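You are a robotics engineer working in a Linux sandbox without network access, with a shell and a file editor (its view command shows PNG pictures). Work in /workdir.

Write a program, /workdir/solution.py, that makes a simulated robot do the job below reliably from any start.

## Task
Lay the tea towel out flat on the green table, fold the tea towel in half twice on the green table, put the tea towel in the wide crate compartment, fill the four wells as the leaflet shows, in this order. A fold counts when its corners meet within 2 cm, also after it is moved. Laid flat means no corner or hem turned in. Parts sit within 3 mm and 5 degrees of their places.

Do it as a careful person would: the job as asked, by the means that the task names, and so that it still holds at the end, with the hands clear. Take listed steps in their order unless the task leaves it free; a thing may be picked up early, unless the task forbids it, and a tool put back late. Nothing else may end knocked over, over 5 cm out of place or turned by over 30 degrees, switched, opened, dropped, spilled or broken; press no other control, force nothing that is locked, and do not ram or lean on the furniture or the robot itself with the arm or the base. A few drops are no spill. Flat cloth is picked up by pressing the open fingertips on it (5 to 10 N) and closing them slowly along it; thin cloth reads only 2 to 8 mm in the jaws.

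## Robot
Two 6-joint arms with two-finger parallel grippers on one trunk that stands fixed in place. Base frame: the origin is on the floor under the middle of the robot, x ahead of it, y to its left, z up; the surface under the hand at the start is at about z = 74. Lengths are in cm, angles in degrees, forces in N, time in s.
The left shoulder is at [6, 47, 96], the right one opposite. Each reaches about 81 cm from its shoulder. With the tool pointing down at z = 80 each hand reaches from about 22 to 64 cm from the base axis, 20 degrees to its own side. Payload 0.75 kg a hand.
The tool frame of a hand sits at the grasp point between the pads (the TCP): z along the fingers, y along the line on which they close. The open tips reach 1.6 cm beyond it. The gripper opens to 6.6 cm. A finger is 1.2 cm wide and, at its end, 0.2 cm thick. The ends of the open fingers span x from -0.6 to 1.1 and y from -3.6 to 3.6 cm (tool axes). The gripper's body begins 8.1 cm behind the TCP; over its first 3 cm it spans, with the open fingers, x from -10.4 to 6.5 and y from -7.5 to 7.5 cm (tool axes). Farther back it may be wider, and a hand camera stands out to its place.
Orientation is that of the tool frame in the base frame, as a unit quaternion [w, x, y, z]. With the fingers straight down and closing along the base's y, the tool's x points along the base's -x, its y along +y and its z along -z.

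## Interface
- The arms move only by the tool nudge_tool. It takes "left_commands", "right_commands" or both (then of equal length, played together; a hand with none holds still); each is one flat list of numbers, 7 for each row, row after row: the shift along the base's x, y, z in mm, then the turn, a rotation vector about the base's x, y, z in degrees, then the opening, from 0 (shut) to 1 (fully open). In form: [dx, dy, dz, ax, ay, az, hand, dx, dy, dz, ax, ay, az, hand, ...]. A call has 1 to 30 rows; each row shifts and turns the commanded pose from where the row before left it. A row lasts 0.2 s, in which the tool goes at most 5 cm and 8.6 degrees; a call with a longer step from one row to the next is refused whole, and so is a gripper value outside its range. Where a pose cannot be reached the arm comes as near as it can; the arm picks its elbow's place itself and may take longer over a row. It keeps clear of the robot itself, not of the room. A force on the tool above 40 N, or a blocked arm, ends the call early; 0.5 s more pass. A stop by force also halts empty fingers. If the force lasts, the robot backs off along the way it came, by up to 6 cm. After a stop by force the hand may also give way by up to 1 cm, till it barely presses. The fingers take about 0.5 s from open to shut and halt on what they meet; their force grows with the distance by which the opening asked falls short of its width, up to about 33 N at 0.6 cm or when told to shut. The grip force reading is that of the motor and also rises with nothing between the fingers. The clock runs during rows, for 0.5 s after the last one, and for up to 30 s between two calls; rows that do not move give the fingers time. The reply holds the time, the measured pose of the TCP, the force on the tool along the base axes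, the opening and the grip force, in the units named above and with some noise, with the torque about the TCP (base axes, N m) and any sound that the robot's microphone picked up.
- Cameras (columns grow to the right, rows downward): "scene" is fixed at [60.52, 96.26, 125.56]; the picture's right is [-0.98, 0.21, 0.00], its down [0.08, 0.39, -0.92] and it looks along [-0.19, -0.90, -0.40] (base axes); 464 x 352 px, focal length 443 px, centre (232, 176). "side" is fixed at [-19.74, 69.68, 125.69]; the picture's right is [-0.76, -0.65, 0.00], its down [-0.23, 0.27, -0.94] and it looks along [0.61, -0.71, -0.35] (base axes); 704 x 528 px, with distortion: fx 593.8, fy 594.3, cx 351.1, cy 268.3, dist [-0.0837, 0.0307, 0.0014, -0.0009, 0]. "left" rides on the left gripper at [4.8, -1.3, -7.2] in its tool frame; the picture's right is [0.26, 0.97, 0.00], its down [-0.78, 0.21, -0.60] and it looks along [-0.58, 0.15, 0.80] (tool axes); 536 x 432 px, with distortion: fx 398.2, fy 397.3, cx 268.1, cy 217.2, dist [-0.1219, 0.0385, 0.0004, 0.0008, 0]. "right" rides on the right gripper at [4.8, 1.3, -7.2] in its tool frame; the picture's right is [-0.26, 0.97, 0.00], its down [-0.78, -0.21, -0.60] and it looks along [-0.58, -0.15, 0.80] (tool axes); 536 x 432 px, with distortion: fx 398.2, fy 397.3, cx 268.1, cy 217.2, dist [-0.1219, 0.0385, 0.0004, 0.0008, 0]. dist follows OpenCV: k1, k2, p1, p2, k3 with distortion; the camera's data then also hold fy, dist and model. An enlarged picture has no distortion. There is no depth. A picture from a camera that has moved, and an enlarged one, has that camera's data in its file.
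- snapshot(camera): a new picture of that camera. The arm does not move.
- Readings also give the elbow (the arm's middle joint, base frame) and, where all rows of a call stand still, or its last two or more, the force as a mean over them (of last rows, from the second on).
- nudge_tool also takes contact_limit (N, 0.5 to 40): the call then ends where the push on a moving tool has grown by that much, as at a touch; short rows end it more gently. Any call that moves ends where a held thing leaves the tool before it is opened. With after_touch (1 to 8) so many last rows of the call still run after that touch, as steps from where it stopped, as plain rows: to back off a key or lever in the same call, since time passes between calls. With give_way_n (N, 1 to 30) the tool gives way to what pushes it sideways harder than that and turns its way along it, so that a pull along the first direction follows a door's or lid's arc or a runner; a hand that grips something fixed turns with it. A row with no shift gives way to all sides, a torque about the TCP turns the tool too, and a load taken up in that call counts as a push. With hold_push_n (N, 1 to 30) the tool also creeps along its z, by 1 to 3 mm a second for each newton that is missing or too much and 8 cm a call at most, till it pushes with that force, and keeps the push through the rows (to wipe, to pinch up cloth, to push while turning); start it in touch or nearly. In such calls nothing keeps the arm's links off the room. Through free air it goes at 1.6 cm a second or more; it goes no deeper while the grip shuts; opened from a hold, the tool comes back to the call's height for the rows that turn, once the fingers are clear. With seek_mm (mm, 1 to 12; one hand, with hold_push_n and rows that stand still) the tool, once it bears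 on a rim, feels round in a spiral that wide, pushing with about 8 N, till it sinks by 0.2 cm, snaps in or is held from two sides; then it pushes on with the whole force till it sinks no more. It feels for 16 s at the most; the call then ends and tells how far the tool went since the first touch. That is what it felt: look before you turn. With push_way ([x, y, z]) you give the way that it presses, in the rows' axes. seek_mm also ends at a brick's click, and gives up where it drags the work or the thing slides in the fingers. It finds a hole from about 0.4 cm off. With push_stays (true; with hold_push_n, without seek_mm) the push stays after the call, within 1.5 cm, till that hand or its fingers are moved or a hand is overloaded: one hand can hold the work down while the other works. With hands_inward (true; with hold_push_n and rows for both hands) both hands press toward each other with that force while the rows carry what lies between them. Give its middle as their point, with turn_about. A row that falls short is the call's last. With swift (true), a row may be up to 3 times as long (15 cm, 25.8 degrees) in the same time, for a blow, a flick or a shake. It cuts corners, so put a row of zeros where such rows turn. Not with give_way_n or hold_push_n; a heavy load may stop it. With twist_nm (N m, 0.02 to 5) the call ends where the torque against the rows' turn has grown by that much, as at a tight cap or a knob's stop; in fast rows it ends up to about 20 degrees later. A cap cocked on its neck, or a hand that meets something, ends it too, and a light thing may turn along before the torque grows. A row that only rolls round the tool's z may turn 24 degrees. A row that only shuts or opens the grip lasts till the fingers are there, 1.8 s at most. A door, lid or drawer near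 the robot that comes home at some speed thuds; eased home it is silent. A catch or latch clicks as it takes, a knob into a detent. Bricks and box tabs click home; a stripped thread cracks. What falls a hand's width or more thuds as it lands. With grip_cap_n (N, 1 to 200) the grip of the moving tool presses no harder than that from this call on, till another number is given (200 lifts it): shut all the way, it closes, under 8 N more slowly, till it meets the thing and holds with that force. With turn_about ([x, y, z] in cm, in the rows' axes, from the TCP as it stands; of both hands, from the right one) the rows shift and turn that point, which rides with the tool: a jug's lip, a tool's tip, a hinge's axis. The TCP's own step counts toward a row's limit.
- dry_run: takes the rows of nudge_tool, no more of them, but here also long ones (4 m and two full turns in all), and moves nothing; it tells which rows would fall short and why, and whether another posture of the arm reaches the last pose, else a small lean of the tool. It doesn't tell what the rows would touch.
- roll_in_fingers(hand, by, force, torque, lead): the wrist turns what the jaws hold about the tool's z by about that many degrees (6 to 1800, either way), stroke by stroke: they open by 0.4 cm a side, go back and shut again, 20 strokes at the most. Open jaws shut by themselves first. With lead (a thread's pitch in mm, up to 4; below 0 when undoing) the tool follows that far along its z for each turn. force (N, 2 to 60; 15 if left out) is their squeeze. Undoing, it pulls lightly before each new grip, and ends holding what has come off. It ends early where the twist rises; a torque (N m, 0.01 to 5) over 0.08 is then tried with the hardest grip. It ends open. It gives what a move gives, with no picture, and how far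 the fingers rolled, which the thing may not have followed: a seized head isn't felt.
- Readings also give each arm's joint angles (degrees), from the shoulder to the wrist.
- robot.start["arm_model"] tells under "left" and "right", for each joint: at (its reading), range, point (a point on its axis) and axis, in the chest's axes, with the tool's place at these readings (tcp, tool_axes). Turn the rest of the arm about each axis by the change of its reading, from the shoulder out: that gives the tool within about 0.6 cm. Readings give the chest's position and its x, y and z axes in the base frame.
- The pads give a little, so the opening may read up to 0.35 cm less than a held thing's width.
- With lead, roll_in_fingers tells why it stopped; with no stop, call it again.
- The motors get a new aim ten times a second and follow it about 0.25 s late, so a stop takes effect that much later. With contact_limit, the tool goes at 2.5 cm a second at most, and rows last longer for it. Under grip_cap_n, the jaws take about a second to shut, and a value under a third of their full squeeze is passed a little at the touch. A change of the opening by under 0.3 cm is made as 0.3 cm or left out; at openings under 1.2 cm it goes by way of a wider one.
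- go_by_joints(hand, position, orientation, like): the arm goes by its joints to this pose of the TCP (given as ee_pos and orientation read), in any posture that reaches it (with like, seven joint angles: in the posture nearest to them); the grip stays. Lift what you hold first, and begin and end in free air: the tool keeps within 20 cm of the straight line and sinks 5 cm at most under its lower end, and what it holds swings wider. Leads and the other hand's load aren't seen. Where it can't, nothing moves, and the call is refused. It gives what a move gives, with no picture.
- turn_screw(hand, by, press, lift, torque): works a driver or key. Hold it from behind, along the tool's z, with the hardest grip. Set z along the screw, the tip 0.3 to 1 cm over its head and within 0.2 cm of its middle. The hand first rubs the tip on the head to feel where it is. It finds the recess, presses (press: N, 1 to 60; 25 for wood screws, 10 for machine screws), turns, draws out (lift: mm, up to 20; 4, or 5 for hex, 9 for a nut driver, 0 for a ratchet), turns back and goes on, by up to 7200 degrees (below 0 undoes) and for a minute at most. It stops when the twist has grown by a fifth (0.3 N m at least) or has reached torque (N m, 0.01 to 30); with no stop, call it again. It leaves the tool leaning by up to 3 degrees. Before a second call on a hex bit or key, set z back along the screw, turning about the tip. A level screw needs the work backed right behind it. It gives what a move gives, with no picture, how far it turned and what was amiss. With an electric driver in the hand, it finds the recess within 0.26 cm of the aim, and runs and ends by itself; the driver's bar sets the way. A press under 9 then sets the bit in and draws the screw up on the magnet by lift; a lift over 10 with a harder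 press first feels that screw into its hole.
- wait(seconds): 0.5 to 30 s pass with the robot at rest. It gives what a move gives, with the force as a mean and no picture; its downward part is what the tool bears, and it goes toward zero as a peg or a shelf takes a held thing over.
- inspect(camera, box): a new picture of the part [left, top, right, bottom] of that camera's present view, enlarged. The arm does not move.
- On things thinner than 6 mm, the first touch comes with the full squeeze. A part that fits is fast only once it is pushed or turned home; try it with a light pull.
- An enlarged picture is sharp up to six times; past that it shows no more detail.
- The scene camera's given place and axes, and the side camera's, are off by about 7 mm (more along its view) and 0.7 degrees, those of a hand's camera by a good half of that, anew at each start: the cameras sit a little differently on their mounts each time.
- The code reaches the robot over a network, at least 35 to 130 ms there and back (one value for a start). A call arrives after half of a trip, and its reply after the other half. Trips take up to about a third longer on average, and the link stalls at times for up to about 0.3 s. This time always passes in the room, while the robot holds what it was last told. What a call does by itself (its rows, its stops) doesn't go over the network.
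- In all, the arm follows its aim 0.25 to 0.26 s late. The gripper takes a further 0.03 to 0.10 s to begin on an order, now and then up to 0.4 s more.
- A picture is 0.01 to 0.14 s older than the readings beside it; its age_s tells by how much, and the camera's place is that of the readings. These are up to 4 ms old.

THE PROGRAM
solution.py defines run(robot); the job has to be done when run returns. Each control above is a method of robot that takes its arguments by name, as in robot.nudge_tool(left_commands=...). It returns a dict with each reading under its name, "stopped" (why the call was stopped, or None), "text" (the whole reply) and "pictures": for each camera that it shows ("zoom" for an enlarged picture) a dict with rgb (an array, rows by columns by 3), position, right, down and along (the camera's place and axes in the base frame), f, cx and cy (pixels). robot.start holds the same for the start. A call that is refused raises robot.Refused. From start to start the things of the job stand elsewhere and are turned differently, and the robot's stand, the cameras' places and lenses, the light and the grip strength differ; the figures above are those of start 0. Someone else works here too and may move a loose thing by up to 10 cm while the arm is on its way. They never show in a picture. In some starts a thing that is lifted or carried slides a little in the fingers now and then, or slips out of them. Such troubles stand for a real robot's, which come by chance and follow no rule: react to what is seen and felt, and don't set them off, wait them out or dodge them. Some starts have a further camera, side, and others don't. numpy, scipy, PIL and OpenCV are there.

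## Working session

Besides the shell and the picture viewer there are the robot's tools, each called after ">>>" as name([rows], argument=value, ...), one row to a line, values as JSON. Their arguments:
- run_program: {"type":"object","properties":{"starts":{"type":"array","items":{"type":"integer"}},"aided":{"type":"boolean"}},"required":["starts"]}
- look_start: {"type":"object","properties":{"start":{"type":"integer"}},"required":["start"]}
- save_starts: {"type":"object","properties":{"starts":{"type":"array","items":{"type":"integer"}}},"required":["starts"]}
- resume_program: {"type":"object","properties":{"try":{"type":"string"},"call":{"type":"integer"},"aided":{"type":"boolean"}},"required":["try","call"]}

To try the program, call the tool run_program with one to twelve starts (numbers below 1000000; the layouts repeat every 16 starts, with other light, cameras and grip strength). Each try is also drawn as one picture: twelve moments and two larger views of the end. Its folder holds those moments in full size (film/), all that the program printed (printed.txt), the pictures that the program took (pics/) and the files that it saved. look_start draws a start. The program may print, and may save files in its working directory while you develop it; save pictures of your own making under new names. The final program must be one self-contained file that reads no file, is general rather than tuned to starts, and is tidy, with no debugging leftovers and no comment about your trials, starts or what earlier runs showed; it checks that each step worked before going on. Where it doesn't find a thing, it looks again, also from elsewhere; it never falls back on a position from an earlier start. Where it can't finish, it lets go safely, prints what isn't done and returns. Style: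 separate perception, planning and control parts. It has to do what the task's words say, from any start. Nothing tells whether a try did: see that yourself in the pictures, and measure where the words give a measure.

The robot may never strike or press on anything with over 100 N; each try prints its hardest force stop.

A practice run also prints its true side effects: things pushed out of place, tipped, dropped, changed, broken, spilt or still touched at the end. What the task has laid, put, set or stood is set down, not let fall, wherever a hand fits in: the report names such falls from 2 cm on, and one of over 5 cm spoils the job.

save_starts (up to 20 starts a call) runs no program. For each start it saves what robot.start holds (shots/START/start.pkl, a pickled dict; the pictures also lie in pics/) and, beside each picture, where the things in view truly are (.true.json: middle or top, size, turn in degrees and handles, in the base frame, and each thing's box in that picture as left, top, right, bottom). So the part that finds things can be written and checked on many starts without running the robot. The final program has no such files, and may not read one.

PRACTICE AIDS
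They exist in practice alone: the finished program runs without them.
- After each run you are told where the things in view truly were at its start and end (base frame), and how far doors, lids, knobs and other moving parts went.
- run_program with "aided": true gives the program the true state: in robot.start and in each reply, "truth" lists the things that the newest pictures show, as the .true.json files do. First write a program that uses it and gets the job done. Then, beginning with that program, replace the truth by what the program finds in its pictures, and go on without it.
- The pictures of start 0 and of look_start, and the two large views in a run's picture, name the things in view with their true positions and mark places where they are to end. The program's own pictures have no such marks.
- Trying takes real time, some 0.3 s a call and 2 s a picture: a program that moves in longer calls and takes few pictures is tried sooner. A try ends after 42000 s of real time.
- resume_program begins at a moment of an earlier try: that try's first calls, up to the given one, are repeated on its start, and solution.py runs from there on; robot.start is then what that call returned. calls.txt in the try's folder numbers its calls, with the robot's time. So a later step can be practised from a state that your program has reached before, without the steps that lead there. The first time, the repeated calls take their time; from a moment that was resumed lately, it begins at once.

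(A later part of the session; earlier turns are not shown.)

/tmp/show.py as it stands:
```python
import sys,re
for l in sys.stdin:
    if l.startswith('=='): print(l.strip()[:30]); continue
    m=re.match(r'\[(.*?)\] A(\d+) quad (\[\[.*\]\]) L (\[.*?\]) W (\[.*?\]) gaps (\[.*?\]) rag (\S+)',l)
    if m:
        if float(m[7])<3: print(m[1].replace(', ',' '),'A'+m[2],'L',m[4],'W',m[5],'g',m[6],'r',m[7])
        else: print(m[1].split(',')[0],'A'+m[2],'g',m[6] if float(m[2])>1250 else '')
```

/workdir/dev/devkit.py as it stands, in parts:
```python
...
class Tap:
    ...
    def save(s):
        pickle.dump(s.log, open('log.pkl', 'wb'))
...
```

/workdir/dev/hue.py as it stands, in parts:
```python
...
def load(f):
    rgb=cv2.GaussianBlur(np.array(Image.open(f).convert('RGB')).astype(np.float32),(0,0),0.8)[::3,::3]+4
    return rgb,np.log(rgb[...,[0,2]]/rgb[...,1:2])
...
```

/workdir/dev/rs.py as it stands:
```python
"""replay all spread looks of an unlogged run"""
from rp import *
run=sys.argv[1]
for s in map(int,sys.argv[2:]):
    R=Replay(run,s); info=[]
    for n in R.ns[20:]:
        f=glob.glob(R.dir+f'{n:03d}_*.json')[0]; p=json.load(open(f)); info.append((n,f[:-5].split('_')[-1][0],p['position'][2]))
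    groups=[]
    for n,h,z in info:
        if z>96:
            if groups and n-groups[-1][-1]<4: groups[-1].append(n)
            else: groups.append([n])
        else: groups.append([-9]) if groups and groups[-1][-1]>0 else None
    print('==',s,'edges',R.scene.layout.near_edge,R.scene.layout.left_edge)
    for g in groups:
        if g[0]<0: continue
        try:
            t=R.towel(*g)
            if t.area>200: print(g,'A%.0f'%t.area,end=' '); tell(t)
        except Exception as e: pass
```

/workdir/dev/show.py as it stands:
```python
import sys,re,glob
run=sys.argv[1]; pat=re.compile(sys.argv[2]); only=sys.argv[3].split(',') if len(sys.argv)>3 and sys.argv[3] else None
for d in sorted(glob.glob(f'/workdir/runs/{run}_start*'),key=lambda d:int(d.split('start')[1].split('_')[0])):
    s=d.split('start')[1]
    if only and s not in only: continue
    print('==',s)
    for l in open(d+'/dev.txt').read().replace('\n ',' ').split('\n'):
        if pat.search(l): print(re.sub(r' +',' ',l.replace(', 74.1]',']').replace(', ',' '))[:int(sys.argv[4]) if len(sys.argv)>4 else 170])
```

```bash
cd /workdir/dev; export OMP_NUM_THREADS=1 OPENBLAS_NUM_THREADS=1; cat > /tmp/h2.py <<'E'
from hue import *
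def new(rgb,h): return (h.sum(2)<-0.26)&(h.max(2)<-0.02)&(rgb[...,1]>70)&(rgb[...,1]<250)
D=sorted(glob.glob('/workdir/runs/03[359]*_start*')+glob.glob('/workdir/runs/041*_start*'))
out=[]
for d in D:
  for c in ('right',):
    fs=sorted(glob.glob(d+f'/pics/*_{c}.png'))
    ref=np.median(np.concatenate([h[new(r,h)] for r,h in map(load,fs[1:5])]),axis=0); worst=[0,0]
    for f in fs[-14:]:
        r,h=load(f)
        for k,rule in enumerate((old,new)):
            g=rule(r,h); m=np.median(h[g],axis=0) if g.mean()>=0.02 else np.array([-0.19,-0.23])
            worst[k]=max(worst[k],abs(m-ref).max())
    out.append((round(worst[1]-worst[0],3),d[-3:],ref.round(2).tolist(),np.round(worst,3).tolist()))
out.sort(); print(*out[:4],*out[-6:],sep='\n')
E
(PYTHONPATH=. python3 /tmp/h2.py > /tmp/a.txt 2>&1 &); timeout 200 python3 -u rs.py 041 237 | python3 /tmp/show.py; sleep 10; cat /tmp/a.txt
```

```text
== 237 edges 25.2 40.799999999
100 A415 g 
112 A460 g 
132 A453 g 
167 A1178 g 
194 195 197 198 200 A1420 L [45.8  44.27] W [30.9  31.49] g [0.45 0.34 0.38 0.13] r 0.66
217 218 A735 L [45.4  46.23] W [15.42 15.96] g [0.43 0.11 0.15 0.1 ] r 1.00
226 227 229 A654 L [41.4  41.66] W [15.2  15.81] g [0.3  0.34 0.63 0.12] r 0.70
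242 A432 L [26.85 27.13] W [15.66 16.15] g [0.2  0.74 0.19 1.32] r 1.32
249 251 A372 L [22.8  23.06] W [15.56 16.19] g [0.34 0.13 0.22 0.38] r 0.38
262 265 A372 L [22.76 22.84] W [16.66 15.34] g [0.32 0.65 0.23 0.06] r 0.65
274 276 A306 L [18.97 18.3 ] W [16.54 15.78] g [0.33 0.66 0.14 0.22] r 0.66
312 314 A393 L [17.24 17.24] W [24.05 24.05] g [1.03 0.69 0.52 0.61] r 1.03
Traceback (most recent call last):
  File "/tmp/h2.py", line 1, in <module>
    from hue import *
  File "/workdir/dev/hue.py", line 1, in <module>
    import glob,numpy as np,cv2,sys
ModuleNotFoundError: No module named 'cv2'
```

```bash
cd /workdir/dev; export OMP_NUM_THREADS=1 OPENBLAS_NUM_THREADS=1; cp /tmp/h2.py h2.py; (python3 h2.py > /tmp/a.txt 2>&1 &) ; cat > mx.py <<'E'
"""montage across runs: mx.py cols run:start:n ..."""
import sys,glob
from PIL import Image, ImageDraw
c=int(sys.argv[1]); L=[a.split(':') for a in sys.argv[2:]]; W=1600//c;H=W*432//536
im=Image.new('RGB',(W*c,H*((len(L)+c-1)//c)))
for k,(r,s,n) in enumerate(L):
    f=glob.glob(f'/workdir/runs/{r}_start{s}/pics/{int(n):03d}_*.png')[0]
    p=Image.open(f).convert('RGB').resize((W,H)); ImageDraw.Draw(p).text((4,4),s+' '+f.split('/')[-1],fill=(255,255,0)); im.paste(p,(k%c*W,k//c*H))
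im.save('/workdir/view/a.png')
E
python3 mx.py 4 041:237:217 041:237:226 041:237:249 041:237:262 041:237:274 041:237:312 041:237:314 039:218:487 039:218:499 039:218:508 039:218:545 039:218:547; sleep 45; cat /tmp/a.txt
```

```text
(np.float64(-0.099), '229', [-0.05999999865889549, -0.33000001311302185], [0.134, 0.035])
(np.float64(-0.013), '213', [-0.14000000059604645, -0.20000000298023224], [0.048, 0.035])
(np.float32(0.0), '192', [-0.20000000298023224, -0.20000000298023224], [0.032999999821186066, 0.032999999821186066])
(np.float32(-0.0), '193', [-0.1599999964237213, -0.2800000011920929], [0.026000000536441803, 0.026000000536441803])
(np.float32(0.0), '234', [-0.17000000178813934, -0.23999999463558197], [0.035999998450279236, 0.035999998450279236])
(np.float32(-0.0), '235', [-0.17000000178813934, -0.25999999046325684], [0.027000000700354576, 0.027000000700354576])
(np.float32(0.0), '236', [-0.17000000178813934, -0.2199999988079071], [0.035999998450279236, 0.035999998450279236])
(np.float32(0.0), '237', [-0.18000000715255737, -0.2199999988079071], [0.03099999949336052, 0.03099999949336052])
(np.float32(0.001), '199', [-0.20999999344348907, -0.20999999344348907], [0.03200000151991844, 0.032999999821186066])
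(np.float32(0.001), '230', [-0.25, -0.17000000178813934], [0.02199999988079071, 0.023000000044703484])
```

View /workdir/view/a.png

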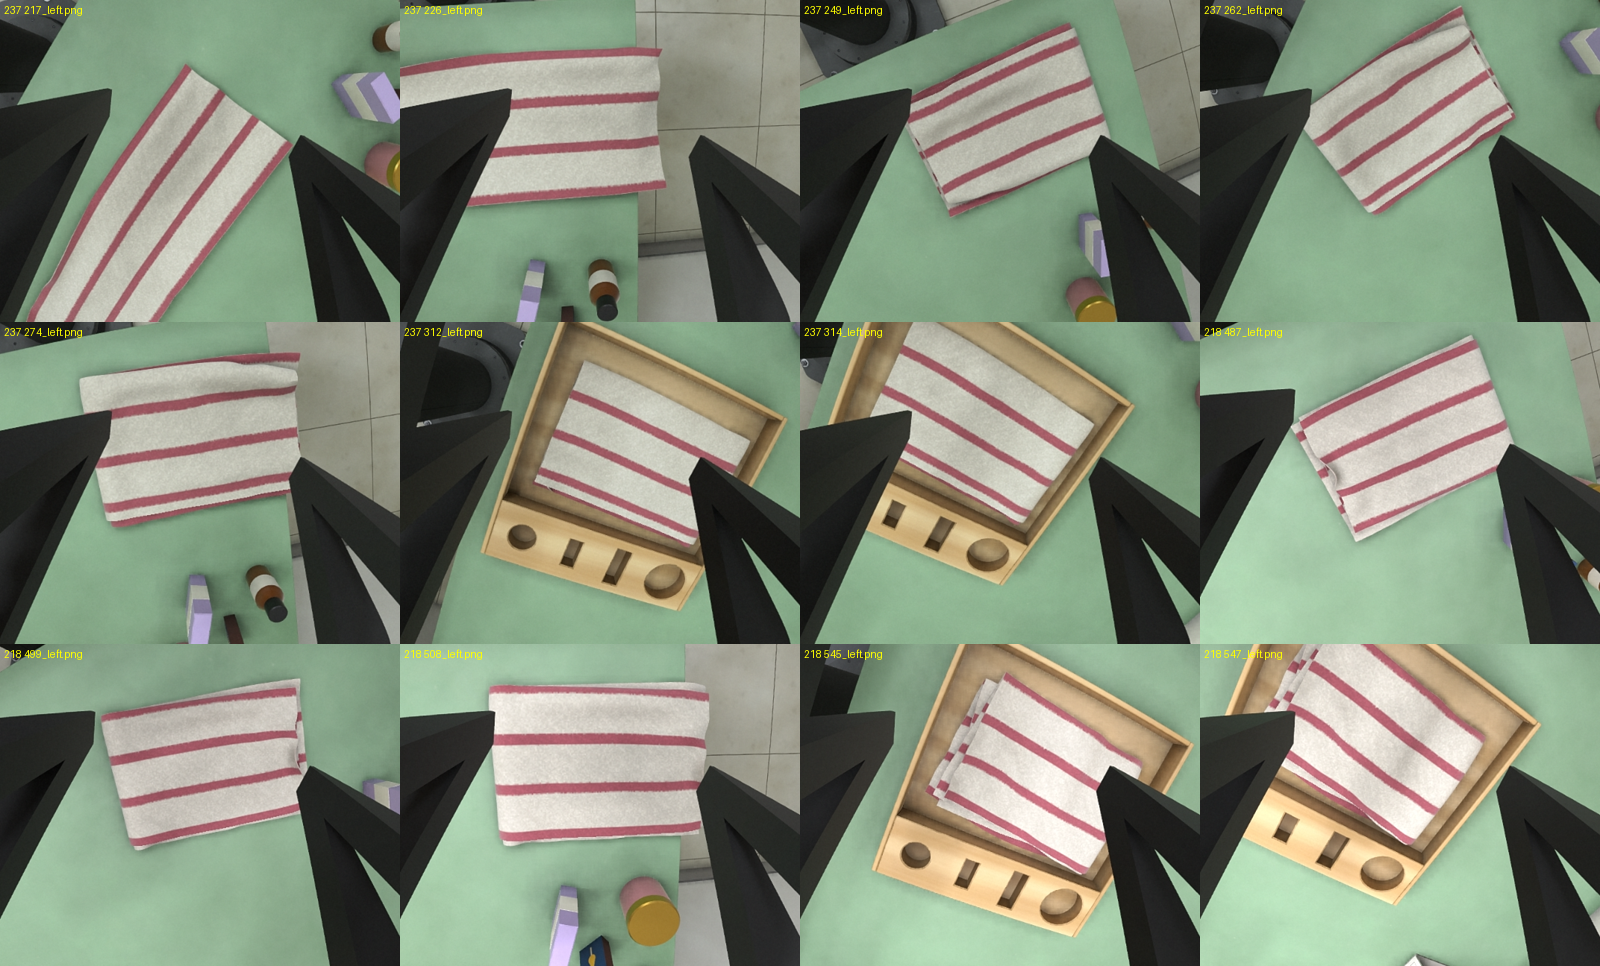

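```bash
cd /workdir; wc -l src/*.py solution.py; grep -n "hue" src/b_view.py; grep -n "class Towel" -A45 src/d_towel.py; grep -n "^def run" -B3 -A40 src/h_job.py
```

```text
   184 src/a_base.py
   189 src/b_view.py
   341 src/c_things.py
   240 src/d_towel.py
   531 src/f_plan.py
   281 src/g_rig.py
   635 src/h_job.py
  2401 solution.py
  4802 total
89:        """Each pixel's hue and brightness against the table's."""
91:        hue = np.log(rgb[..., [0, 2]] / rgb[..., 1:2])
92:        green = (hue[..., 0] < -0.11) & (hue[..., 1] < -0.08) & (rgb[..., 1] > 70) & (rgb[..., 1] < 250)
94:            return np.dstack([hue + [0.19, 0.23], rgb.max(2) / 170])
95:        return np.dstack([hue - np.median(hue[green], axis=0), rgb.max(2) / np.median(rgb[green, 1])])
72:class Towel:
73-    """The outline of the cloth on the table, counter-clockwise in even steps."""
74-
75-    STEP = 0.25
76-
77-    def __init__(self, views, low, high, blocks):
78-        self.views = views
79-        top = TopView(views, low, high, 0.15)
80-        red = top.count("red") > 0
81-        cloth = (top.count("cloth") > 0) & ~top.bare & top.outside(blocks, 0.3)
82-        cloth = ndimage.binary_fill_holes(shrunk(grown(top.patch(cloth, red), 3), 3))
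83-        self.area, self.centre = cloth.sum() * top.cell ** 2, top.xy[cloth].mean(0)
84-        if (red & cloth).sum() * top.cell ** 2 < 6:
85-            raise Failure("the towel is not in sight")
86-        cells = max(cv2.findContours(cloth.astype(np.uint8), cv2.RETR_EXTERNAL, cv2.CHAIN_APPROX_NONE)[0], key=len)
87-        ring = ndimage.gaussian_filter1d(top.xy[cells[:, 0, 1], cells[:, 0, 0]], 1.5, axis=0, mode="wrap")
88-        way = np.r_[0, np.cumsum(norm(np.diff(ring, axis=0)))]
89-        self.points = np.array([np.interp(np.arange(0, way[-1], self.STEP), way, part) for part in ring.T]).T
90-        self.outward = -across(unit(self.ahead(0.75) - self.ahead(-0.75)))
91-        self.seen = top.at(top.bare, self.points + self.outward * 0.7)
92-        self.cut = (np.minimum(self.points - low, high - self.points) < 1.2).any(1)
93-        self.striped = np.array([top.at(red, self.points - self.outward * depth) for depth in (0.8, 1.3, 1.8, 2.3)])
94-
95-    def ahead(self, way):
96-        return np.roll(self.points, -round(way / self.STEP), axis=0)
97-
98-    def unseen(self):
99-        """The middle of the longest stretch of the outline that no view shows, or None."""
100-        labels, count = ndimage.label(~self.seen & ~self.cut)
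101-        longest = max((self.points[labels == k + 1] for k in range(count)), key=len, default=[])
102-        return longest.mean(0) if len(longest) * self.STEP > 3 else None
103-
104-    def edge(self, p, way, inward, reach):
105-        """The straight edge that runs from near p along that way: a point on it, and its direction."""
106-        for band in (3.0, 1.0):
107-            local = (self.points - p) @ np.array([way, inward]).T
108-            on = self.seen & (local[:, 0] > 1) & (local[:, 0] < reach) & (abs(local[:, 1]) < band)
109-            on &= self.outward @ inward < -0.8
110-            if on.sum() * self.STEP > 2.5:
111-                fit = cv2.fitLine(self.points[on].astype(np.float32), cv2.DIST_L1, 0, 0.01, 0.01).ravel().astype(float)
112-                way = fit[:2] * np.sign(fit[:2] @ way)
113-                p, inward = fit[2:] + way * ((p - fit[2:]) @ way), square_corner(p, way, inward).b
114-        return p, way
115-
116-    def corner_near(self, guess, reach=11.0):
117-        """Where the edges meet that run roughly like a guessed corner's."""
617-        raise Failure(f"the {item.name} does not go into its well")
618-
619-
620:def run(robot):
621-    rig = Rig(robot)
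622-    scene = Scene(rig)
623-    towel, items = TowelWork(rig, scene), ItemWork(rig, scene)
624-    steps = [("find the things", scene.survey), ("make room for the towel", items.clear_table),
625-             ("lay the towel flat", towel.flatten), ("fold it twice", towel.fold), ("put it in the crate", towel.pack)]
626-    steps += [(f"put the {item.name} in its well", partial(items.fill_well, item)) for item in ITEMS]
627-    for done, (_, step) in enumerate(steps):
628-        try:
629-            step()
630-        except (Failure, robot.Refused) as trouble:
631-            print(f"Stopped: {trouble}. Not done: {', '.join(name for name, _ in steps[done:])}.")
632-            break
633-    with contextlib.suppress(Failure, robot.Refused):
634-        rig.set_down_cloth()
635-        rig.travel(HOME, ease=False)
```

```bash
cd /workdir; cat src/f_plan.py; cat dev/ed.py
```

```text
# ======================================================================================
# Planning
# ======================================================================================

CAMERA_PLACE = {"left": np.array([4.8, -1.3, -7.2]), "right": np.array([4.8, 1.3, -7.2])}
# The line of sight through the middle of the gap that the open fingers leave.
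CAMERA_SIGHT = {"left": unit([-0.46, 0.15, 0.89]), "right": unit([-0.46, -0.15, 0.89])}
FINGERTIP = np.array([0.25, 0.0, TIP_REACH])
CRUISE_Z = 87.0
PITCHES = sorted(range(-33, 43, 3), key=abs)
# The width of cloth that is gathered into a ridge by a corner, and its crest's place along the long and the short hem.
RIDGE_WIDTH, CORNER_CREST = 4.2, (2.3, 2.9)
# The same for the ridge on the towel's middle line, and its place from the towel's end.
CREASE_WIDTH, CREASE_INSET = 4.8, 2.0
# The web between the crate's two middle wells, by which it is moved.
WEB, WEB_WIDTH = np.array([-0.55, -10.55]), 4.2
# The bearing from its shoulder at which each hand holds the hanging towel, and how far the wrist can roll from there.
HANGING_BEARING, WRIST_ROLL = {"left": -65, "right": 32}, 168
HOME = {h: Pose(np.array([33.0, 38.0 * SIDE[h], 100.0]), tool_axes()) for h in HANDS}


def viewing_pose(hand, target, distance, R):
    return Pose(np.asarray(target, float) - R @ (CAMERA_SIGHT[hand] * distance + CAMERA_PLACE[hand]), R)


# Looks over the whole table from varied postures: x and y looked at, distance, yaw, pitch, roll.
SURVEY = {
    "left": [(37, 36, 46, 0, -20, 0), (62, 34, 46, 15, 4, 0), (58, 14, 46, -20, 8, -14), (48, 38, 34, -95, -14, 10),
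             (34, 12, 38, -50, -20, 6), (46, -2, 40, -25, -2, -16), (48, 0, 32, -60, 8, 0), (46, -4, 44, -95, -4, 18),
             (44, -36, 60, -75, 26, 8), (62, -26, 56, -50, 30, -10)],
    "right": [(38, -8, 44, 25, -14, 16), (46, -8, 32, 45, 10, 0), (48, -8, 42, 75, 0, -6), (44, -34, 30, 80, -6, -14),
              (44, -46, 36, 50, -14, 10), (46, -44, 44, 0, -10, 0), (46, -48, 40, -40, -4, -14), (44, -46, 28, 10, 0, -14),
              (66, -42, 44, 0, 26, 0), (62, -34, 46, 10, 16, 14)],
}


def survey_poses():
    return [{h: viewing_pose(h, (x, y, TABLE_Z + 2), distance, tool_axes(*angles))
             for h, (x, y, distance, *angles) in zip(HANDS, looks)} for looks in zip(*(SURVEY[h] for h in HANDS))]


def tip_pose(tip, R):
    return Pose(np.asarray(tip, float) - R @ FINGERTIP, R)


def tip_of(pose):
    return pose.p + pose.R @ FINGERTIP


def reaching(arm, tip, R, margin=3.0):
    """The fingertips at a point, the tool leaned from the axes R as little as reach demands."""
    axis = at_height(-across(unit((tip - arm.shoulder)[:2])), 0.0)
    for lean in range(0, 100, 2):
        pose = tip_pose(tip, turn_matrix(axis * lean) @ R)
        if arm.inverse(pose, margin) is not None:
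            return pose
    raise Failure(f"the {arm.hand} hand cannot reach {np.round(tip)}")


# ---- keeping clear

class Block:
    """An obstacle: a box on the table whose near face may lean back."""

    def __init__(self, centre, yaw, half, top, slope=0.0):
        u, v, foot = at_height(along(yaw), 0.0), at_height(along(yaw + 90), 0.0), at_height(centre, TABLE_Z)
        self.normals = np.array([u, v, -v, unit(UP * slope - u), UP])
        faces = [foot + u * half[0], foot + v * half[1], foot - v * half[1], foot - u * half[0], UP * top]
        self.offsets = (self.normals * faces).sum(1)

    def distance(self, points):
        beyond = points @ self.normals.T - self.offsets
        return norm(np.maximum(beyond, 0)) + np.minimum(beyond.max(-1), 0)


STAND = Block((0, 0), 0, (20, 100), 83.0)
# Balls that cover the gripper's body: x, y, z in the tool frame, and radius.
GRIPPER_BALLS = np.array([(0, 5.3, -10, 2.6), (0, -5.3, -10, 2.6), (0, 0, -11, 3.6), (-7.2, 0, -10.5, 3.3),
                          (-7.5, 0, -13.5, 3.3), (4.6, 0, -9, 2.6), (0, 0, -15.5, 4), (0, 0, -20, 4)])


def arm_balls(arm, q, width):
    """Centres and radii of balls that cover a hand and its forearm."""
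    tool, (elbow, wrist) = arm.forward(q), arm.links(q)[4:]
    fingers = [(0.25, side * (width / 2 + h / 4), TIP_REACH - h, 0.6 + h / 4) for side in (1, -1) for h in (0.7, 2, 4, 6.5)]
    local = np.vstack([fingers, GRIPPER_BALLS])
    forearm = wrist + np.outer([0.2, 0.4, 0.6, 0.8], elbow - wrist)
    return np.vstack([tool.p + local[:, :3] @ tool.R.T, forearm]), np.r_[local[:, 3], [3.6] * 4]


def gap_to_blocks(balls, blocks):
    return min((block.distance(balls[0]) - balls[1]).min() for block in blocks)


def gap_between(a, b):
    return (norm(a[0][:, None] - b[0]) - a[1][:, None] - b[1]).min()


def joint_tracks(routes):
    """Fine steps through each hand's list of joint angles, with the hands in step."""
    counts = 1 + np.max([abs(np.diff(route, axis=0)).max(1) for route in routes.values()], axis=0) // 3
    times = np.concatenate([[0]] + [i + np.arange(1, n + 1) / n for i, n in enumerate(counts)])
    return {h: np.array([np.interp(times, np.arange(len(route)), q) for q in np.transpose(route)]).T
            for h, route in routes.items()}


def plan_travel(arms, now, ends, blocks, free):
    """Joint tracks, stage by stage, that take hands over the things and past each other; free hands may make way."""
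    def over(hand, q, z):
        pose = arms[hand].forward(q)
        if pose.p[2] >= z:
            return q
        return arms[hand].inverse(reaching(arms[hand], tip_of(raised(pose, z - pose.p[2])), pose.R, -2), -2)

    def gap(state, moving):
        balls = {h: arm_balls(arms[h], state[h], JAW_SPAN) for h in HANDS}
        return min([gap_between(*balls.values())]
                   + [gap_to_blocks(balls[h], blocks) for h in moving if balls[h][0][0, 2] > CRUISE_Z - 4])

    def expand(stages, z):
        state, tracks, least = dict(now), [], 9.0
        for stage in stages:
            routes = {h: [state[h], over(h, state[h], z), over(h, q, z), q] for h, q in stage.items()}
            tracks.append(joint_tracks(routes))
            for i in range(2, len(next(iter(tracks[-1].values()))), 2):
                state.update({h: track[i] for h, track in tracks[-1].items()})
                least = min(least, gap(state, stage))
            state.update(stage)
        return least, tracks

    home = {h: arms[h].inverse(HOME[h]) for h in free}
    singly, aside = ([{h: q} for h, q in goals.items()] for goals in (ends, home))
    orders = [[ends], singly, singly[::-1]] if len(ends) == 2 else [[ends], [dict(home, **ends)]]
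    orders += [[step, ends] for step in aside] + [[home, ends], aside + singly, aside[::-1] + singly[::-1]]
    best = (-math.inf, None)
    for z, stages in itertools.product((CRUISE_Z, CRUISE_Z + 8), orders):
        best = max(best, expand(stages, z), key=lambda plan: round(plan[0], 1))
        if best[0] >= 1.0:
            break
    if best[0] < min(0.0, gap(now, HANDS)) - 1.0:
        raise Failure("there is no free way for the hands")
    return best[1]


def plan_look(arm, spot, distance, blocks, least_pitch=-24):
    """A clear pose from which a hand's camera looks at a spot as steeply as reach allows."""
    bearing = heading(spot[:2] - arm.shoulder[:2])
    for farther, pitch, swing in itertools.product(range(0, 31, 6), range(least_pitch, 49, 4), (0, -30, 30)):
        pose = viewing_pose(arm.hand, at_height(spot, TABLE_Z), distance + farther, tool_axes(bearing + swing, pitch))
        q = arm.inverse(pose, 2)
        if q is not None and pose.p[2] > CRUISE_Z - 2 and gap_to_blocks(arm_balls(arm, q, JAW_SPAN), blocks) > 2:
            return pose
    raise Failure(f"the {arm.hand} hand cannot look at {np.round(spot)}")


def plan_looks(arms, spots, distance, blocks):
    """Viewing poses for one hand or both, slanted enough to keep them apart."""
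    for least_pitch in range(-24, 25, 8):
        poses = {h: plan_look(arms[h], np.asarray(spot), distance, blocks, least_pitch) for h, spot in spots.items()}
        balls = [arm_balls(arms[h], arms[h].inverse(pose), JAW_SPAN) for h, pose in poses.items()]
        if len(balls) == 1 or gap_between(*balls) > 4:
            break
    return poses


# ---- sharing out the table

class Layout:
    """Where on the table the work is done."""

    def __init__(self, near_edge, left_edge, crate):
        self.near_edge, self.left_edge = near_edge, left_edge
        self.shift = max(0.0, near_edge - 23.5)
        crate_side = crate.p[1] + CRATE_SIZE[1] / 2
        self.hanging = np.array([44 + self.shift, max(-15.0, crate_side + 8.5)])
        self.towel_y = max(-3.0, crate_side + 31.5)
        self.lane_x = 38.0
        self.turntable = np.array([40 + self.shift, self.towel_y + 14])
        self.dock = np.array([42.5, min(left_edge - 36.5, 6.0)])
        self.handovers = np.array([[32, 0], [30, -4], [36, 0]]) + [self.shift, 0]
        self.clearings = np.array([[44, 16], [42, 26], [46, 6]])

    def room_from_towel(self, xy):
        """How far a place is from everything that the towel sweeps over."""
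        x, y = xy[..., 0] - self.shift, xy[..., 1]
        return np.maximum(x - 67, np.minimum(x - 50, y - self.towel_y - 24.5))

    def parking_places(self, shoulder, taken):
        """Free places out of the towel's way, the handiest first."""
        grid = np.array(list(itertools.product(np.arange(50, 78, 0.5), np.arange(self.left_edge - 4.5, 10, -0.5))))
        grid = grid[(self.room_from_towel(grid) > 3.5) & np.all([norm(grid - xy[:2]) > 7.5 for xy in taken], axis=0)]
        return grid[np.argsort(norm(grid - shoulder[:2]))]


def block_of(solid, pose):
    """The obstacle that a thing is."""
    yaw = heading(max(pose.R.T[:2], key=lambda axis: norm(axis[:2])))
    extent = solid.points @ pose.R.T @ rot(2, yaw)
    slope = LEAFLET_SIZE[0] / 2 / LEAFLET_SIZE[2] if solid is LEAFLET else 0.0
    return Block(pose.p, yaw, extent[:, :2].max(0), pose.p[2] + extent[:, 2].max(), slope)


# ---- pinching, sliding and carrying cloth

class Pinch:
    """One fingertip stands on the cloth at a spot, the other a width out from it, and they shut.

    With sweep 0 they meet in the middle; with sweep 1 only the outer finger moves.  The cloth
    is later to be turned by the angle goal.
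    """

    def __init__(self, arm, spot, out, width, yaw, pitch, goal=0.0, sweep=0.0):
        self.arm, self.spot, self.out, self.width, self.yaw, self.pitch = arm, spot, out, width, yaw, pitch
        self.goal, self.sweep, self.turn = goal, sweep, 0.0
        # For a pinch by a corner: the spot's place along its hems, and the way from the crest out to the bare table.
        self.insets = self.margin = None

    @property
    def crest(self):
        return self.spot + self.out * self.width / 2

    def pose(self, width, z, shift=0.0):
        """The hand with the jaws that wide and the fingertips at the height z."""
        R = tool_axes(self.yaw, self.pitch)
        middle = self.crest + shift - self.out * self.sweep * (self.width - width) / 2
        return tip_pose(at_height(middle, z + 0.6 * abs(R[2, 0])), R)

    def possible(self, blocks, draw=0.0):
        steps = (self.width, 0, 0.0), (0.4, 0, 0.0), (0.4, 2.5, 0.0), (self.width, 0, draw), (self.width, 4, draw)
        joints = [self.arm.inverse(self.pose(width, TABLE_Z + z, shift), 2) for width, z, shift in steps]
        return all(q is not None for q in joints) and gap_to_blocks(arm_balls(self.arm, joints[0], self.width), blocks) > 0.5

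    @cached_property
    def balls(self):
        """The room that the hand takes when it has lifted the cloth."""
        return arm_balls(self.arm, self.arm.inverse(self.pose(0.4, TABLE_Z + 2.5)), 0.4)

    def carried(self, tip, turn=None):
        """The hand with the pinched spot at a point, turned about the vertical since the pinch."""
        return reaching(self.arm, tip, tool_axes(self.yaw + (self.turn if turn is None else turn)))

    def undone_at(self, spot, draw):
        """The pinch whose reverse opens this one out from a spot, with room for a draw after it."""
        options = (Pinch(self.arm, spot, along(heading(self.out) + self.goal), self.width, self.yaw + self.goal, pitch, sweep=1.0)
                   for pitch in PITCHES)
        return cheapest(((abs(k.pitch), k) for k in options if k.possible([STAND], draw)), "set the towel down")


def pinch_options(arm, crest, out, width, goal, blocks):
    """The ways to make a pinch, with their costs; each leaves room to be aimed a little farther out or in."""
    bearing = heading(crest - arm.shoulder[:2])
    for flip in (90, -90):
        yaw = bearing + wrap(heading(out) + flip - bearing)
        roll = max(abs(yaw - bearing), abs(yaw + goal - bearing))
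        turn = np.clip(yaw + goal, HANGING_BEARING[arm.hand] - WRIST_ROLL, HANGING_BEARING[arm.hand] + WRIST_ROLL) - yaw
        options = (Pinch(arm, crest - out * width / 2, out, width, yaw, pitch, turn) for pitch in PITCHES)
        for pinch in itertools.islice((k for k in options if k.possible(blocks, out * np.sign(out @ along(bearing)))), 1):
            yield abs(pinch.pitch) + 0.1 * roll + 2 * max(0, roll - 135) + 2 * abs(goal - turn), pinch


def cheapest(options, what):
    options = list(options)
    if not options:
        raise Failure(f"there is no way to {what}")
    return min(options, key=lambda option: option[0])[1]


def turn_between(start, end):
    """The turn from one heading to another, counter-clockwise unless the other way is under a quarter turn."""
    return (end - start + 90) % 360 - 90


def ridge_pinches(arm, corner, overlap, turn, bearing, blocks):
    """Pinches that raise a ridge beside a corner's long hem, with their costs.

    The cloth is later turned by about turn, so that this hem runs along the bearing.
    """
    hems, goal = np.array([corner.a, corner.b]), turn + wrap(bearing - heading(corner.a) - turn)
    for swing in (0, -12, 12, -24, 24):
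        out = along(heading(-corner.b) + swing)
        for cost, pinch in pinch_options(arm, corner.p + CORNER_CREST @ hems, out, RIDGE_WIDTH, goal, blocks):
            pinch.insets, pinch.margin = hems @ (pinch.spot - corner.p), (CORNER_CREST[1] + overlap) / -(out @ corner.b)
            yield cost + abs(swing), pinch


def plan_hem_pinches(arms, hem, blocks):
    """Pinches on both corners of a hem that keep the hands apart, or None if they cannot reach them."""
    turn = turn_between(heading(hem.corners["left"].p - hem.corners["right"].p), 90 if hem.long else 180)
    bearings = dict(zip(HANDS, (-90, 90) if hem.long else (-90, -115) if hem.side > 0 else (90, 90)))
    options = [ridge_pinches(arms[h], hem.corners[h], hem.overlaps[h], turn, bearings[h], blocks) for h in HANDS]
    pairs = [(a_cost + b_cost + 8 * max(0, 2 - gap), {"left": a, "right": b})
             for (a_cost, a), (b_cost, b) in itertools.product(*options) for gap in [gap_between(a.balls, b.balls)] if gap > 0]
    return cheapest(pairs, "pinch the towel's corners") if pairs else None


def plan_crease_pinch(arm, quad, blocks):
    """A pinch that raises the flat towel's middle line near one end."""
    crest = quad.ends[arm.hand] - quad.leftward * SIDE[arm.hand] * CREASE_INSET
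    return cheapest(pinch_options(arm, crest, quad.away, CREASE_WIDTH, wrap(90 - heading(quad.leftward)), blocks),
                    "pinch the towel's middle")


class Sheet:
    """The towel held by both hands a span apart, the left one along a heading from the right and a drop lower."""

    def __init__(self, pinches, span, angle, drop=0.0):
        self.pinches, self.span, self.angle, self.drop = pinches, span, angle, drop

    def station(self, middle, span, angle, share):
        """Each hand's point and turn."""
        return {h: (middle + at_height(along(angle) * span / 2 * SIDE[h], -self.drop * share * (h == "left")),
                    k.turn + (k.goal - k.turn) * share) for h, k in self.pinches.items()}

    def at(self, x, y, height):
        return self.station(np.array([x, y, TABLE_Z + height]), self.span, self.angle, 1.0)

    def hoisted(self, tips, x, y, height):
        """Stations that lift the towel from where the fingertips are, and turn it on the way."""
        start, gap = (tips["left"] + tips["right"]) / 2, (tips["left"] - tips["right"])[:2]
        way, span = np.array([x, y, TABLE_Z + height]) - start, min(norm(gap), self.span)
        return [self.station(start + way * [t * t, t * t, min(1, 1.3 * t)], span + (self.span - span) * min(1, 1.6 * t),
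                             heading(gap) + turn_between(heading(gap), self.angle) * t, t) for t in np.linspace(0.1, 1, 10)]


def free_shifts(towel, blocks, near_edge):
    """The shifts by which the towel can slide without leaving the table or coming up against a thing."""
    nearest = min(0.0, near_edge + 4 - towel.points[:, 0].min())
    shifts = np.array([(0, 0), *itertools.product(np.arange(nearest, 10), range(-25, 26))])
    outlines = at_height(towel.points[::10] + shifts[:, None], TABLE_Z + 0.5)
    gaps = np.array([block.distance(outlines).min(1) for block in blocks])
    return shifts[(gaps >= np.minimum(gaps[:, :1], 2.5)).all(0)]


def plan_pull(arms, hem, shifts):
    """The shift after which both hands reach a hem's corners with ease, or by how much they still do not."""
    reaches = {"left": 55 if hem.long else 57, "right": 54}
    beyond = np.max([norm(hem.corners[h].p + shifts - arms[h].shoulder[:2]) - reaches[h] for h in HANDS], axis=0)
    best = np.argmin(norm(shifts) + 4 * np.maximum(beyond, 0))
    return shifts[best], beyond[best]


def plan_hem(arms, towel, last_side, shifts):
    """The hem to hang the towel by next, and the pull that would bring it within easy reach.

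    A clear long hem saves a step; of the two, the one that was cast free last has the smoother corners.
    A short hem on the robot's side takes a step more, and any short hem would undo a towel that lies spread.
    """
    def option(likeness, hem):
        pull, beyond = plan_pull(arms, hem, shifts)
        if hem.long:
            bonus = (1 + 0.4 * hem.side if likeness >= 9 else -2) - 3 * (hem.side == last_side)
        else:
            bonus = -2.5 * (hem.side < 0) - 5 * towel.is_spread()
        return norm(pull) / 25 + max(0.0, beyond - 14) - likeness - bonus, (hem, pull)

    return cheapest(itertools.starmap(option, towel.hems()), "take the towel by a hem")


def leading_spot(towel, way):
    """The spot well inside the towel's outline from which it is best pulled along that way."""
    spots = towel.points - towel.outward * 3.6
    spots = spots[norm(spots[:, None] - towel.points).min(1) > 3.2]
    if len(spots) == 0:
        return towel.centre
    return spots[np.argmax((spots - towel.centre) @ way - abs((spots - towel.centre) @ across(way)))]


def plan_skid(arm, start, end, yaws, z):
    """Poses that take the fingertips along the table, turning from one yaw to the other."""
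    count = 3 + int(max(norm(end - start) / 1.6, abs(yaws[1] - yaws[0]) / 5))
    for pitch in PITCHES:
        height = z + 0.6 * abs(math.sin(math.radians(pitch)))
        poses = [tip_pose(at_height(xy, height), tool_axes(yaw, pitch))
                 for xy, yaw in zip(np.linspace(start, end, count), np.linspace(*yaws, count))]
        if all(arm.inverse(raised(pose, lift), 2) is not None for pose in poses for lift in (0, 3)):
            return poses
    raise Failure(f"the {arm.hand} hand cannot slide the towel")


def plan_towel_slide(arms, towel, pull):
    """The hand that slides the heaped towel by as much of the pull as it can, and its poses."""
    start = leading_spot(towel, unit(pull))
    for end in (start + pull * share for share in (1.0, 0.8, 0.6, 0.4)):
        for hand in sorted(HANDS, key=lambda h: norm(np.array([start, end]) - arms[h].shoulder[:2]).max()):
            yaw = heading((start + end) / 2 - arms[hand].shoulder[:2])
            with contextlib.suppress(Failure):
                return hand, plan_skid(arms[hand], start, end, (yaw, yaw), TABLE_Z + 0.6)
    raise Failure("the towel is out of reach")


def plan_smoothing(arms, hand, corner):
    """The poses of the hand that wipes a corner outward, and of the other, which holds the towel down far inside it."""
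    inward, inside = unit(corner.a + corner.b), corner.p + corner.a * 28 + corner.b * 15
    ways = {h: (corner.p + inward * 8, corner.p - inward * 0.5) if h == hand else (inside, inside) for h in HANDS}
    return {h: plan_skid(arms[h], start, end, [heading(end - arms[h].shoulder[:2])] * 2, CLOTH_Z) for h, (start, end) in ways.items()}


class EndHold:
    """The poses of a hand that holds the folded towel's end by its faces, that deep in the jaws.

    The fingers are so far aside of the end's middle, and cross it at a skew, which lends the hand reach.
    """

    def __init__(self, arm, end, way, depth, aside=0.0, skew=0.0):
        self.arm, self.end, self.way, self.depth, self.skew = arm, end - across(way) * aside, way, depth, skew

    def at(self, beyond, height, roll):
        """The fingertips so far along the way from where they have the cloth at that end, rolled as reach allows."""
        tip = at_height(self.end + self.way * (self.depth + beyond), TABLE_Z + height)
        poses = [tip_pose(tip, rot(2, heading(self.way) - 90) @ rot(0, roll + more) @ tool_axes(0, self.skew))
                 for more in sorted(range(-38, 39, 2), key=abs)]
        return next((pose for pose in poses if self.arm.inverse(pose, 1) is not None), poses[0])

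    def along(self, *steps):
        return [self.at(*step) for step in steps]


def web_grip(crate):
    """The right hand with a finger in each of the crate's two middle wells."""
    return tip_pose(at_height(in_crate(crate, WEB), TABLE_Z + CRATE_SIZE[2] - 1.4), tool_axes(heading(crate.R[:, 0]) + 90))


# ---- carrying items

def moved_by(pose, local):
    return Pose(pose.p + pose.R @ local.p, pose.R @ local.R)


def relative(pose, frame):
    return Pose((pose.p - frame.p) @ frame.R, frame.R.T @ pose.R)


def standing(pose):
    return pose.R[2, 2] > 0.9


Grip = namedtuple("Grip", "tool width")


def grips_on(item, pose, for_well):
    """Ways to hold an item, as the tool's pose in its axes; a well needs an upright hand on the broad faces."""
    yaws = range(0, 360, 15 if item.round else 180 if for_well else 90)
    leans = [0] if for_well else range(-54, 55, 6) if standing(pose) else range(-132, 133, 6)
    for R in itertools.starmap(tool_axes, itertools.product(yaws, leans)):
        width = item.size[0] if item.round else abs(R[:2, 1]) @ item.size[:2]
        if abs(pose.R[2] @ R[:, 1]) < (0.6 if item.round else 0.2) and pose.R[2] @ R[:, 2] < -0.58:
            if standing(pose):
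                tip = UP * (item.size[2] / 2 - item.hold - 1.2 * (not for_well and R[2, 2] < -0.62))
            else:
                tip = R[:, 2] * 0.8 + pose.R[2] * max(0, TABLE_Z + 1.3 - pose.p[2])
            yield Grip(tip_pose(tip, R), width)


def jaw_width(grip):
    return min(JAW_SPAN, grip.width + 2.6)


def pose_cost(arm, pose, width, blocks):
    """How awkward a pose for taking or leaving an item is; infinite if it is not clear or out of reach."""
    joints = [arm.inverse(p, 0) for p in (pose, drawn_back(pose, 7))]
    if any(q is None for q in joints):
        return math.inf
    centres, radii = arm_balls(arm, joints[0], width)
    gap = gap_to_blocks((centres, radii), blocks)
    heights = centres[:, 2] - radii - TABLE_Z
    if gap < 0.2 or heights[:8].min() < 0 or heights[8:].min() < 1:
        return math.inf
    roll = abs(joints[0][5] + joints[0][3] * math.cos(math.radians(joints[0][4])))
    lean, room = math.degrees(math.acos(np.clip(-pose.R[2, 2], -1, 1))), min(map(arm.room, joints))
    return lean + 0.08 * roll + 2 * max(0, roll - 140) + 8 * max(0, 2 - gap) + 15 * max(0, 2 - room)


def item_gap(item, pose, blocks):
    return gap_to_blocks((pose.p + item.points @ pose.R.T, 0.0), blocks)


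def plan_carry(arm, item, grip, start, goal, blocks):
    """Tool poses that take an item, as low as is clear, from over its start to over its goal."""
    tools = [moved_by(pose, grip.tool) for pose in (start, goal)]
    bearings = [heading(tool.p - arm.shoulder) for tool in tools]
    turn = np.diff([b + wrap(heading(tool.R[:, 1]) - 90 - b) for b, tool in zip(bearings, tools)])[0]
    for lift in (2.5, 5.5, 9.5):
        z = max(start.p[2] + lift, TABLE_Z + item.size.max() / 2 + lift)
        ends = Pose(at_height(start.p, z), start.R), Pose(at_height(goal.p, z), rot(2, -turn) @ goal.R)
        shares = np.linspace(0, 1, 3 + int(norm(goal.p - start.p) / 4 + abs(turn) / 25))
        poses = [Pose(pose.p, rot(2, turn * t) @ pose.R) for t in shares for pose in [blend(*ends, t)]]
        joints = [arm.inverse(moved_by(pose, grip.tool), 0) for pose in poses]
        if all(q is not None and gap_to_blocks(arm_balls(arm, q, grip.width), blocks) > 1 and item_gap(item, pose, blocks) > 0.8
               for q, pose in zip(joints, poses)) and abs(np.diff(joints, axis=0)).max() < 90:
            return [moved_by(pose, grip.tool) for pose in poses]
    return None


def plan_move(arm, item, start, goals, blocks, for_well=False):
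    """The handiest grip and goal for moving an item, or None."""
    grips = grips_on(item, start, for_well)
    picks = [(pose_cost(arm, moved_by(start, grip.tool), jaw_width(grip), blocks) + 2 * grip.width, grip) for grip in grips]
    goals = [goal for goal in goals if for_well or item_gap(item, goal, blocks) > 1]
    best = (math.inf, None)
    for pick_cost, grip in sorted(picks, key=lambda pick: pick[0]):
        for goal in goals if pick_cost < best[0] else []:
            cost = pick_cost + pose_cost(arm, moved_by(goal, grip.tool), grip.width + 1.2, blocks)
            if cost < best[0] and plan_carry(arm, item, grip, start, goal, blocks):
                best = (cost, (grip, goal))
    return best[1]


def standing_at(item, xy):
    return [item.resting(xy, yaw) for yaw in range(0, 360, 15)]


def lying_at(item, xy, pose, shoulder):
    """Poses in which an item that lies like this one has its top toward a shoulder, ready to be stood up."""
    turn = heading(shoulder[:2] - xy) - heading(pose.R[:, 2])
    return [item.resting(xy, turn + swing, pose.R) for swing in (0, -30, 30)]


def plan_drag(arm, pose, toward, blocks):
    """Poses that draw an item, lying where it cannot be gripped, into the clear under the fingertips."""
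    yaw, angle = heading(pose.p - arm.shoulder), heading(toward - pose.p[:2])
    ways = [np.linspace(pose.p, pose.p + at_height(along(angle + swing), 0.0) * 8, 6) for swing in (0, 30, -30, 60, -60)]
    way = max(ways, key=lambda way: min(4.5, gap_to_blocks((way[2:], 0.0), blocks)))
    return plan_skid(arm, way[0, :2], way[-1, :2], (yaw, yaw), 2 * pose.p[2] - TABLE_Z)


def seated_in(item, crate):
    """The item's poses in its well."""
    centre = crate.p + crate.R @ at_height(item.well, (CRATE_SIZE[2] + item.size[2]) / 2 - WELL_DEPTH)
    return [Pose(centre, crate.R @ rot(2, yaw)) for yaw in (range(0, 360, 15) if item.round else (90, 270))]
def sub(f,a,b,end=None):
    s=open('/workdir/src/'+f).read()
    assert s.count(a)==1,(f,a,s.count(a))
    i=s.index(a); j=s.index(end,i) if end else i+len(a)
    open('/workdir/src/'+f,'w').write(s[:i]+b+s[j:])
```

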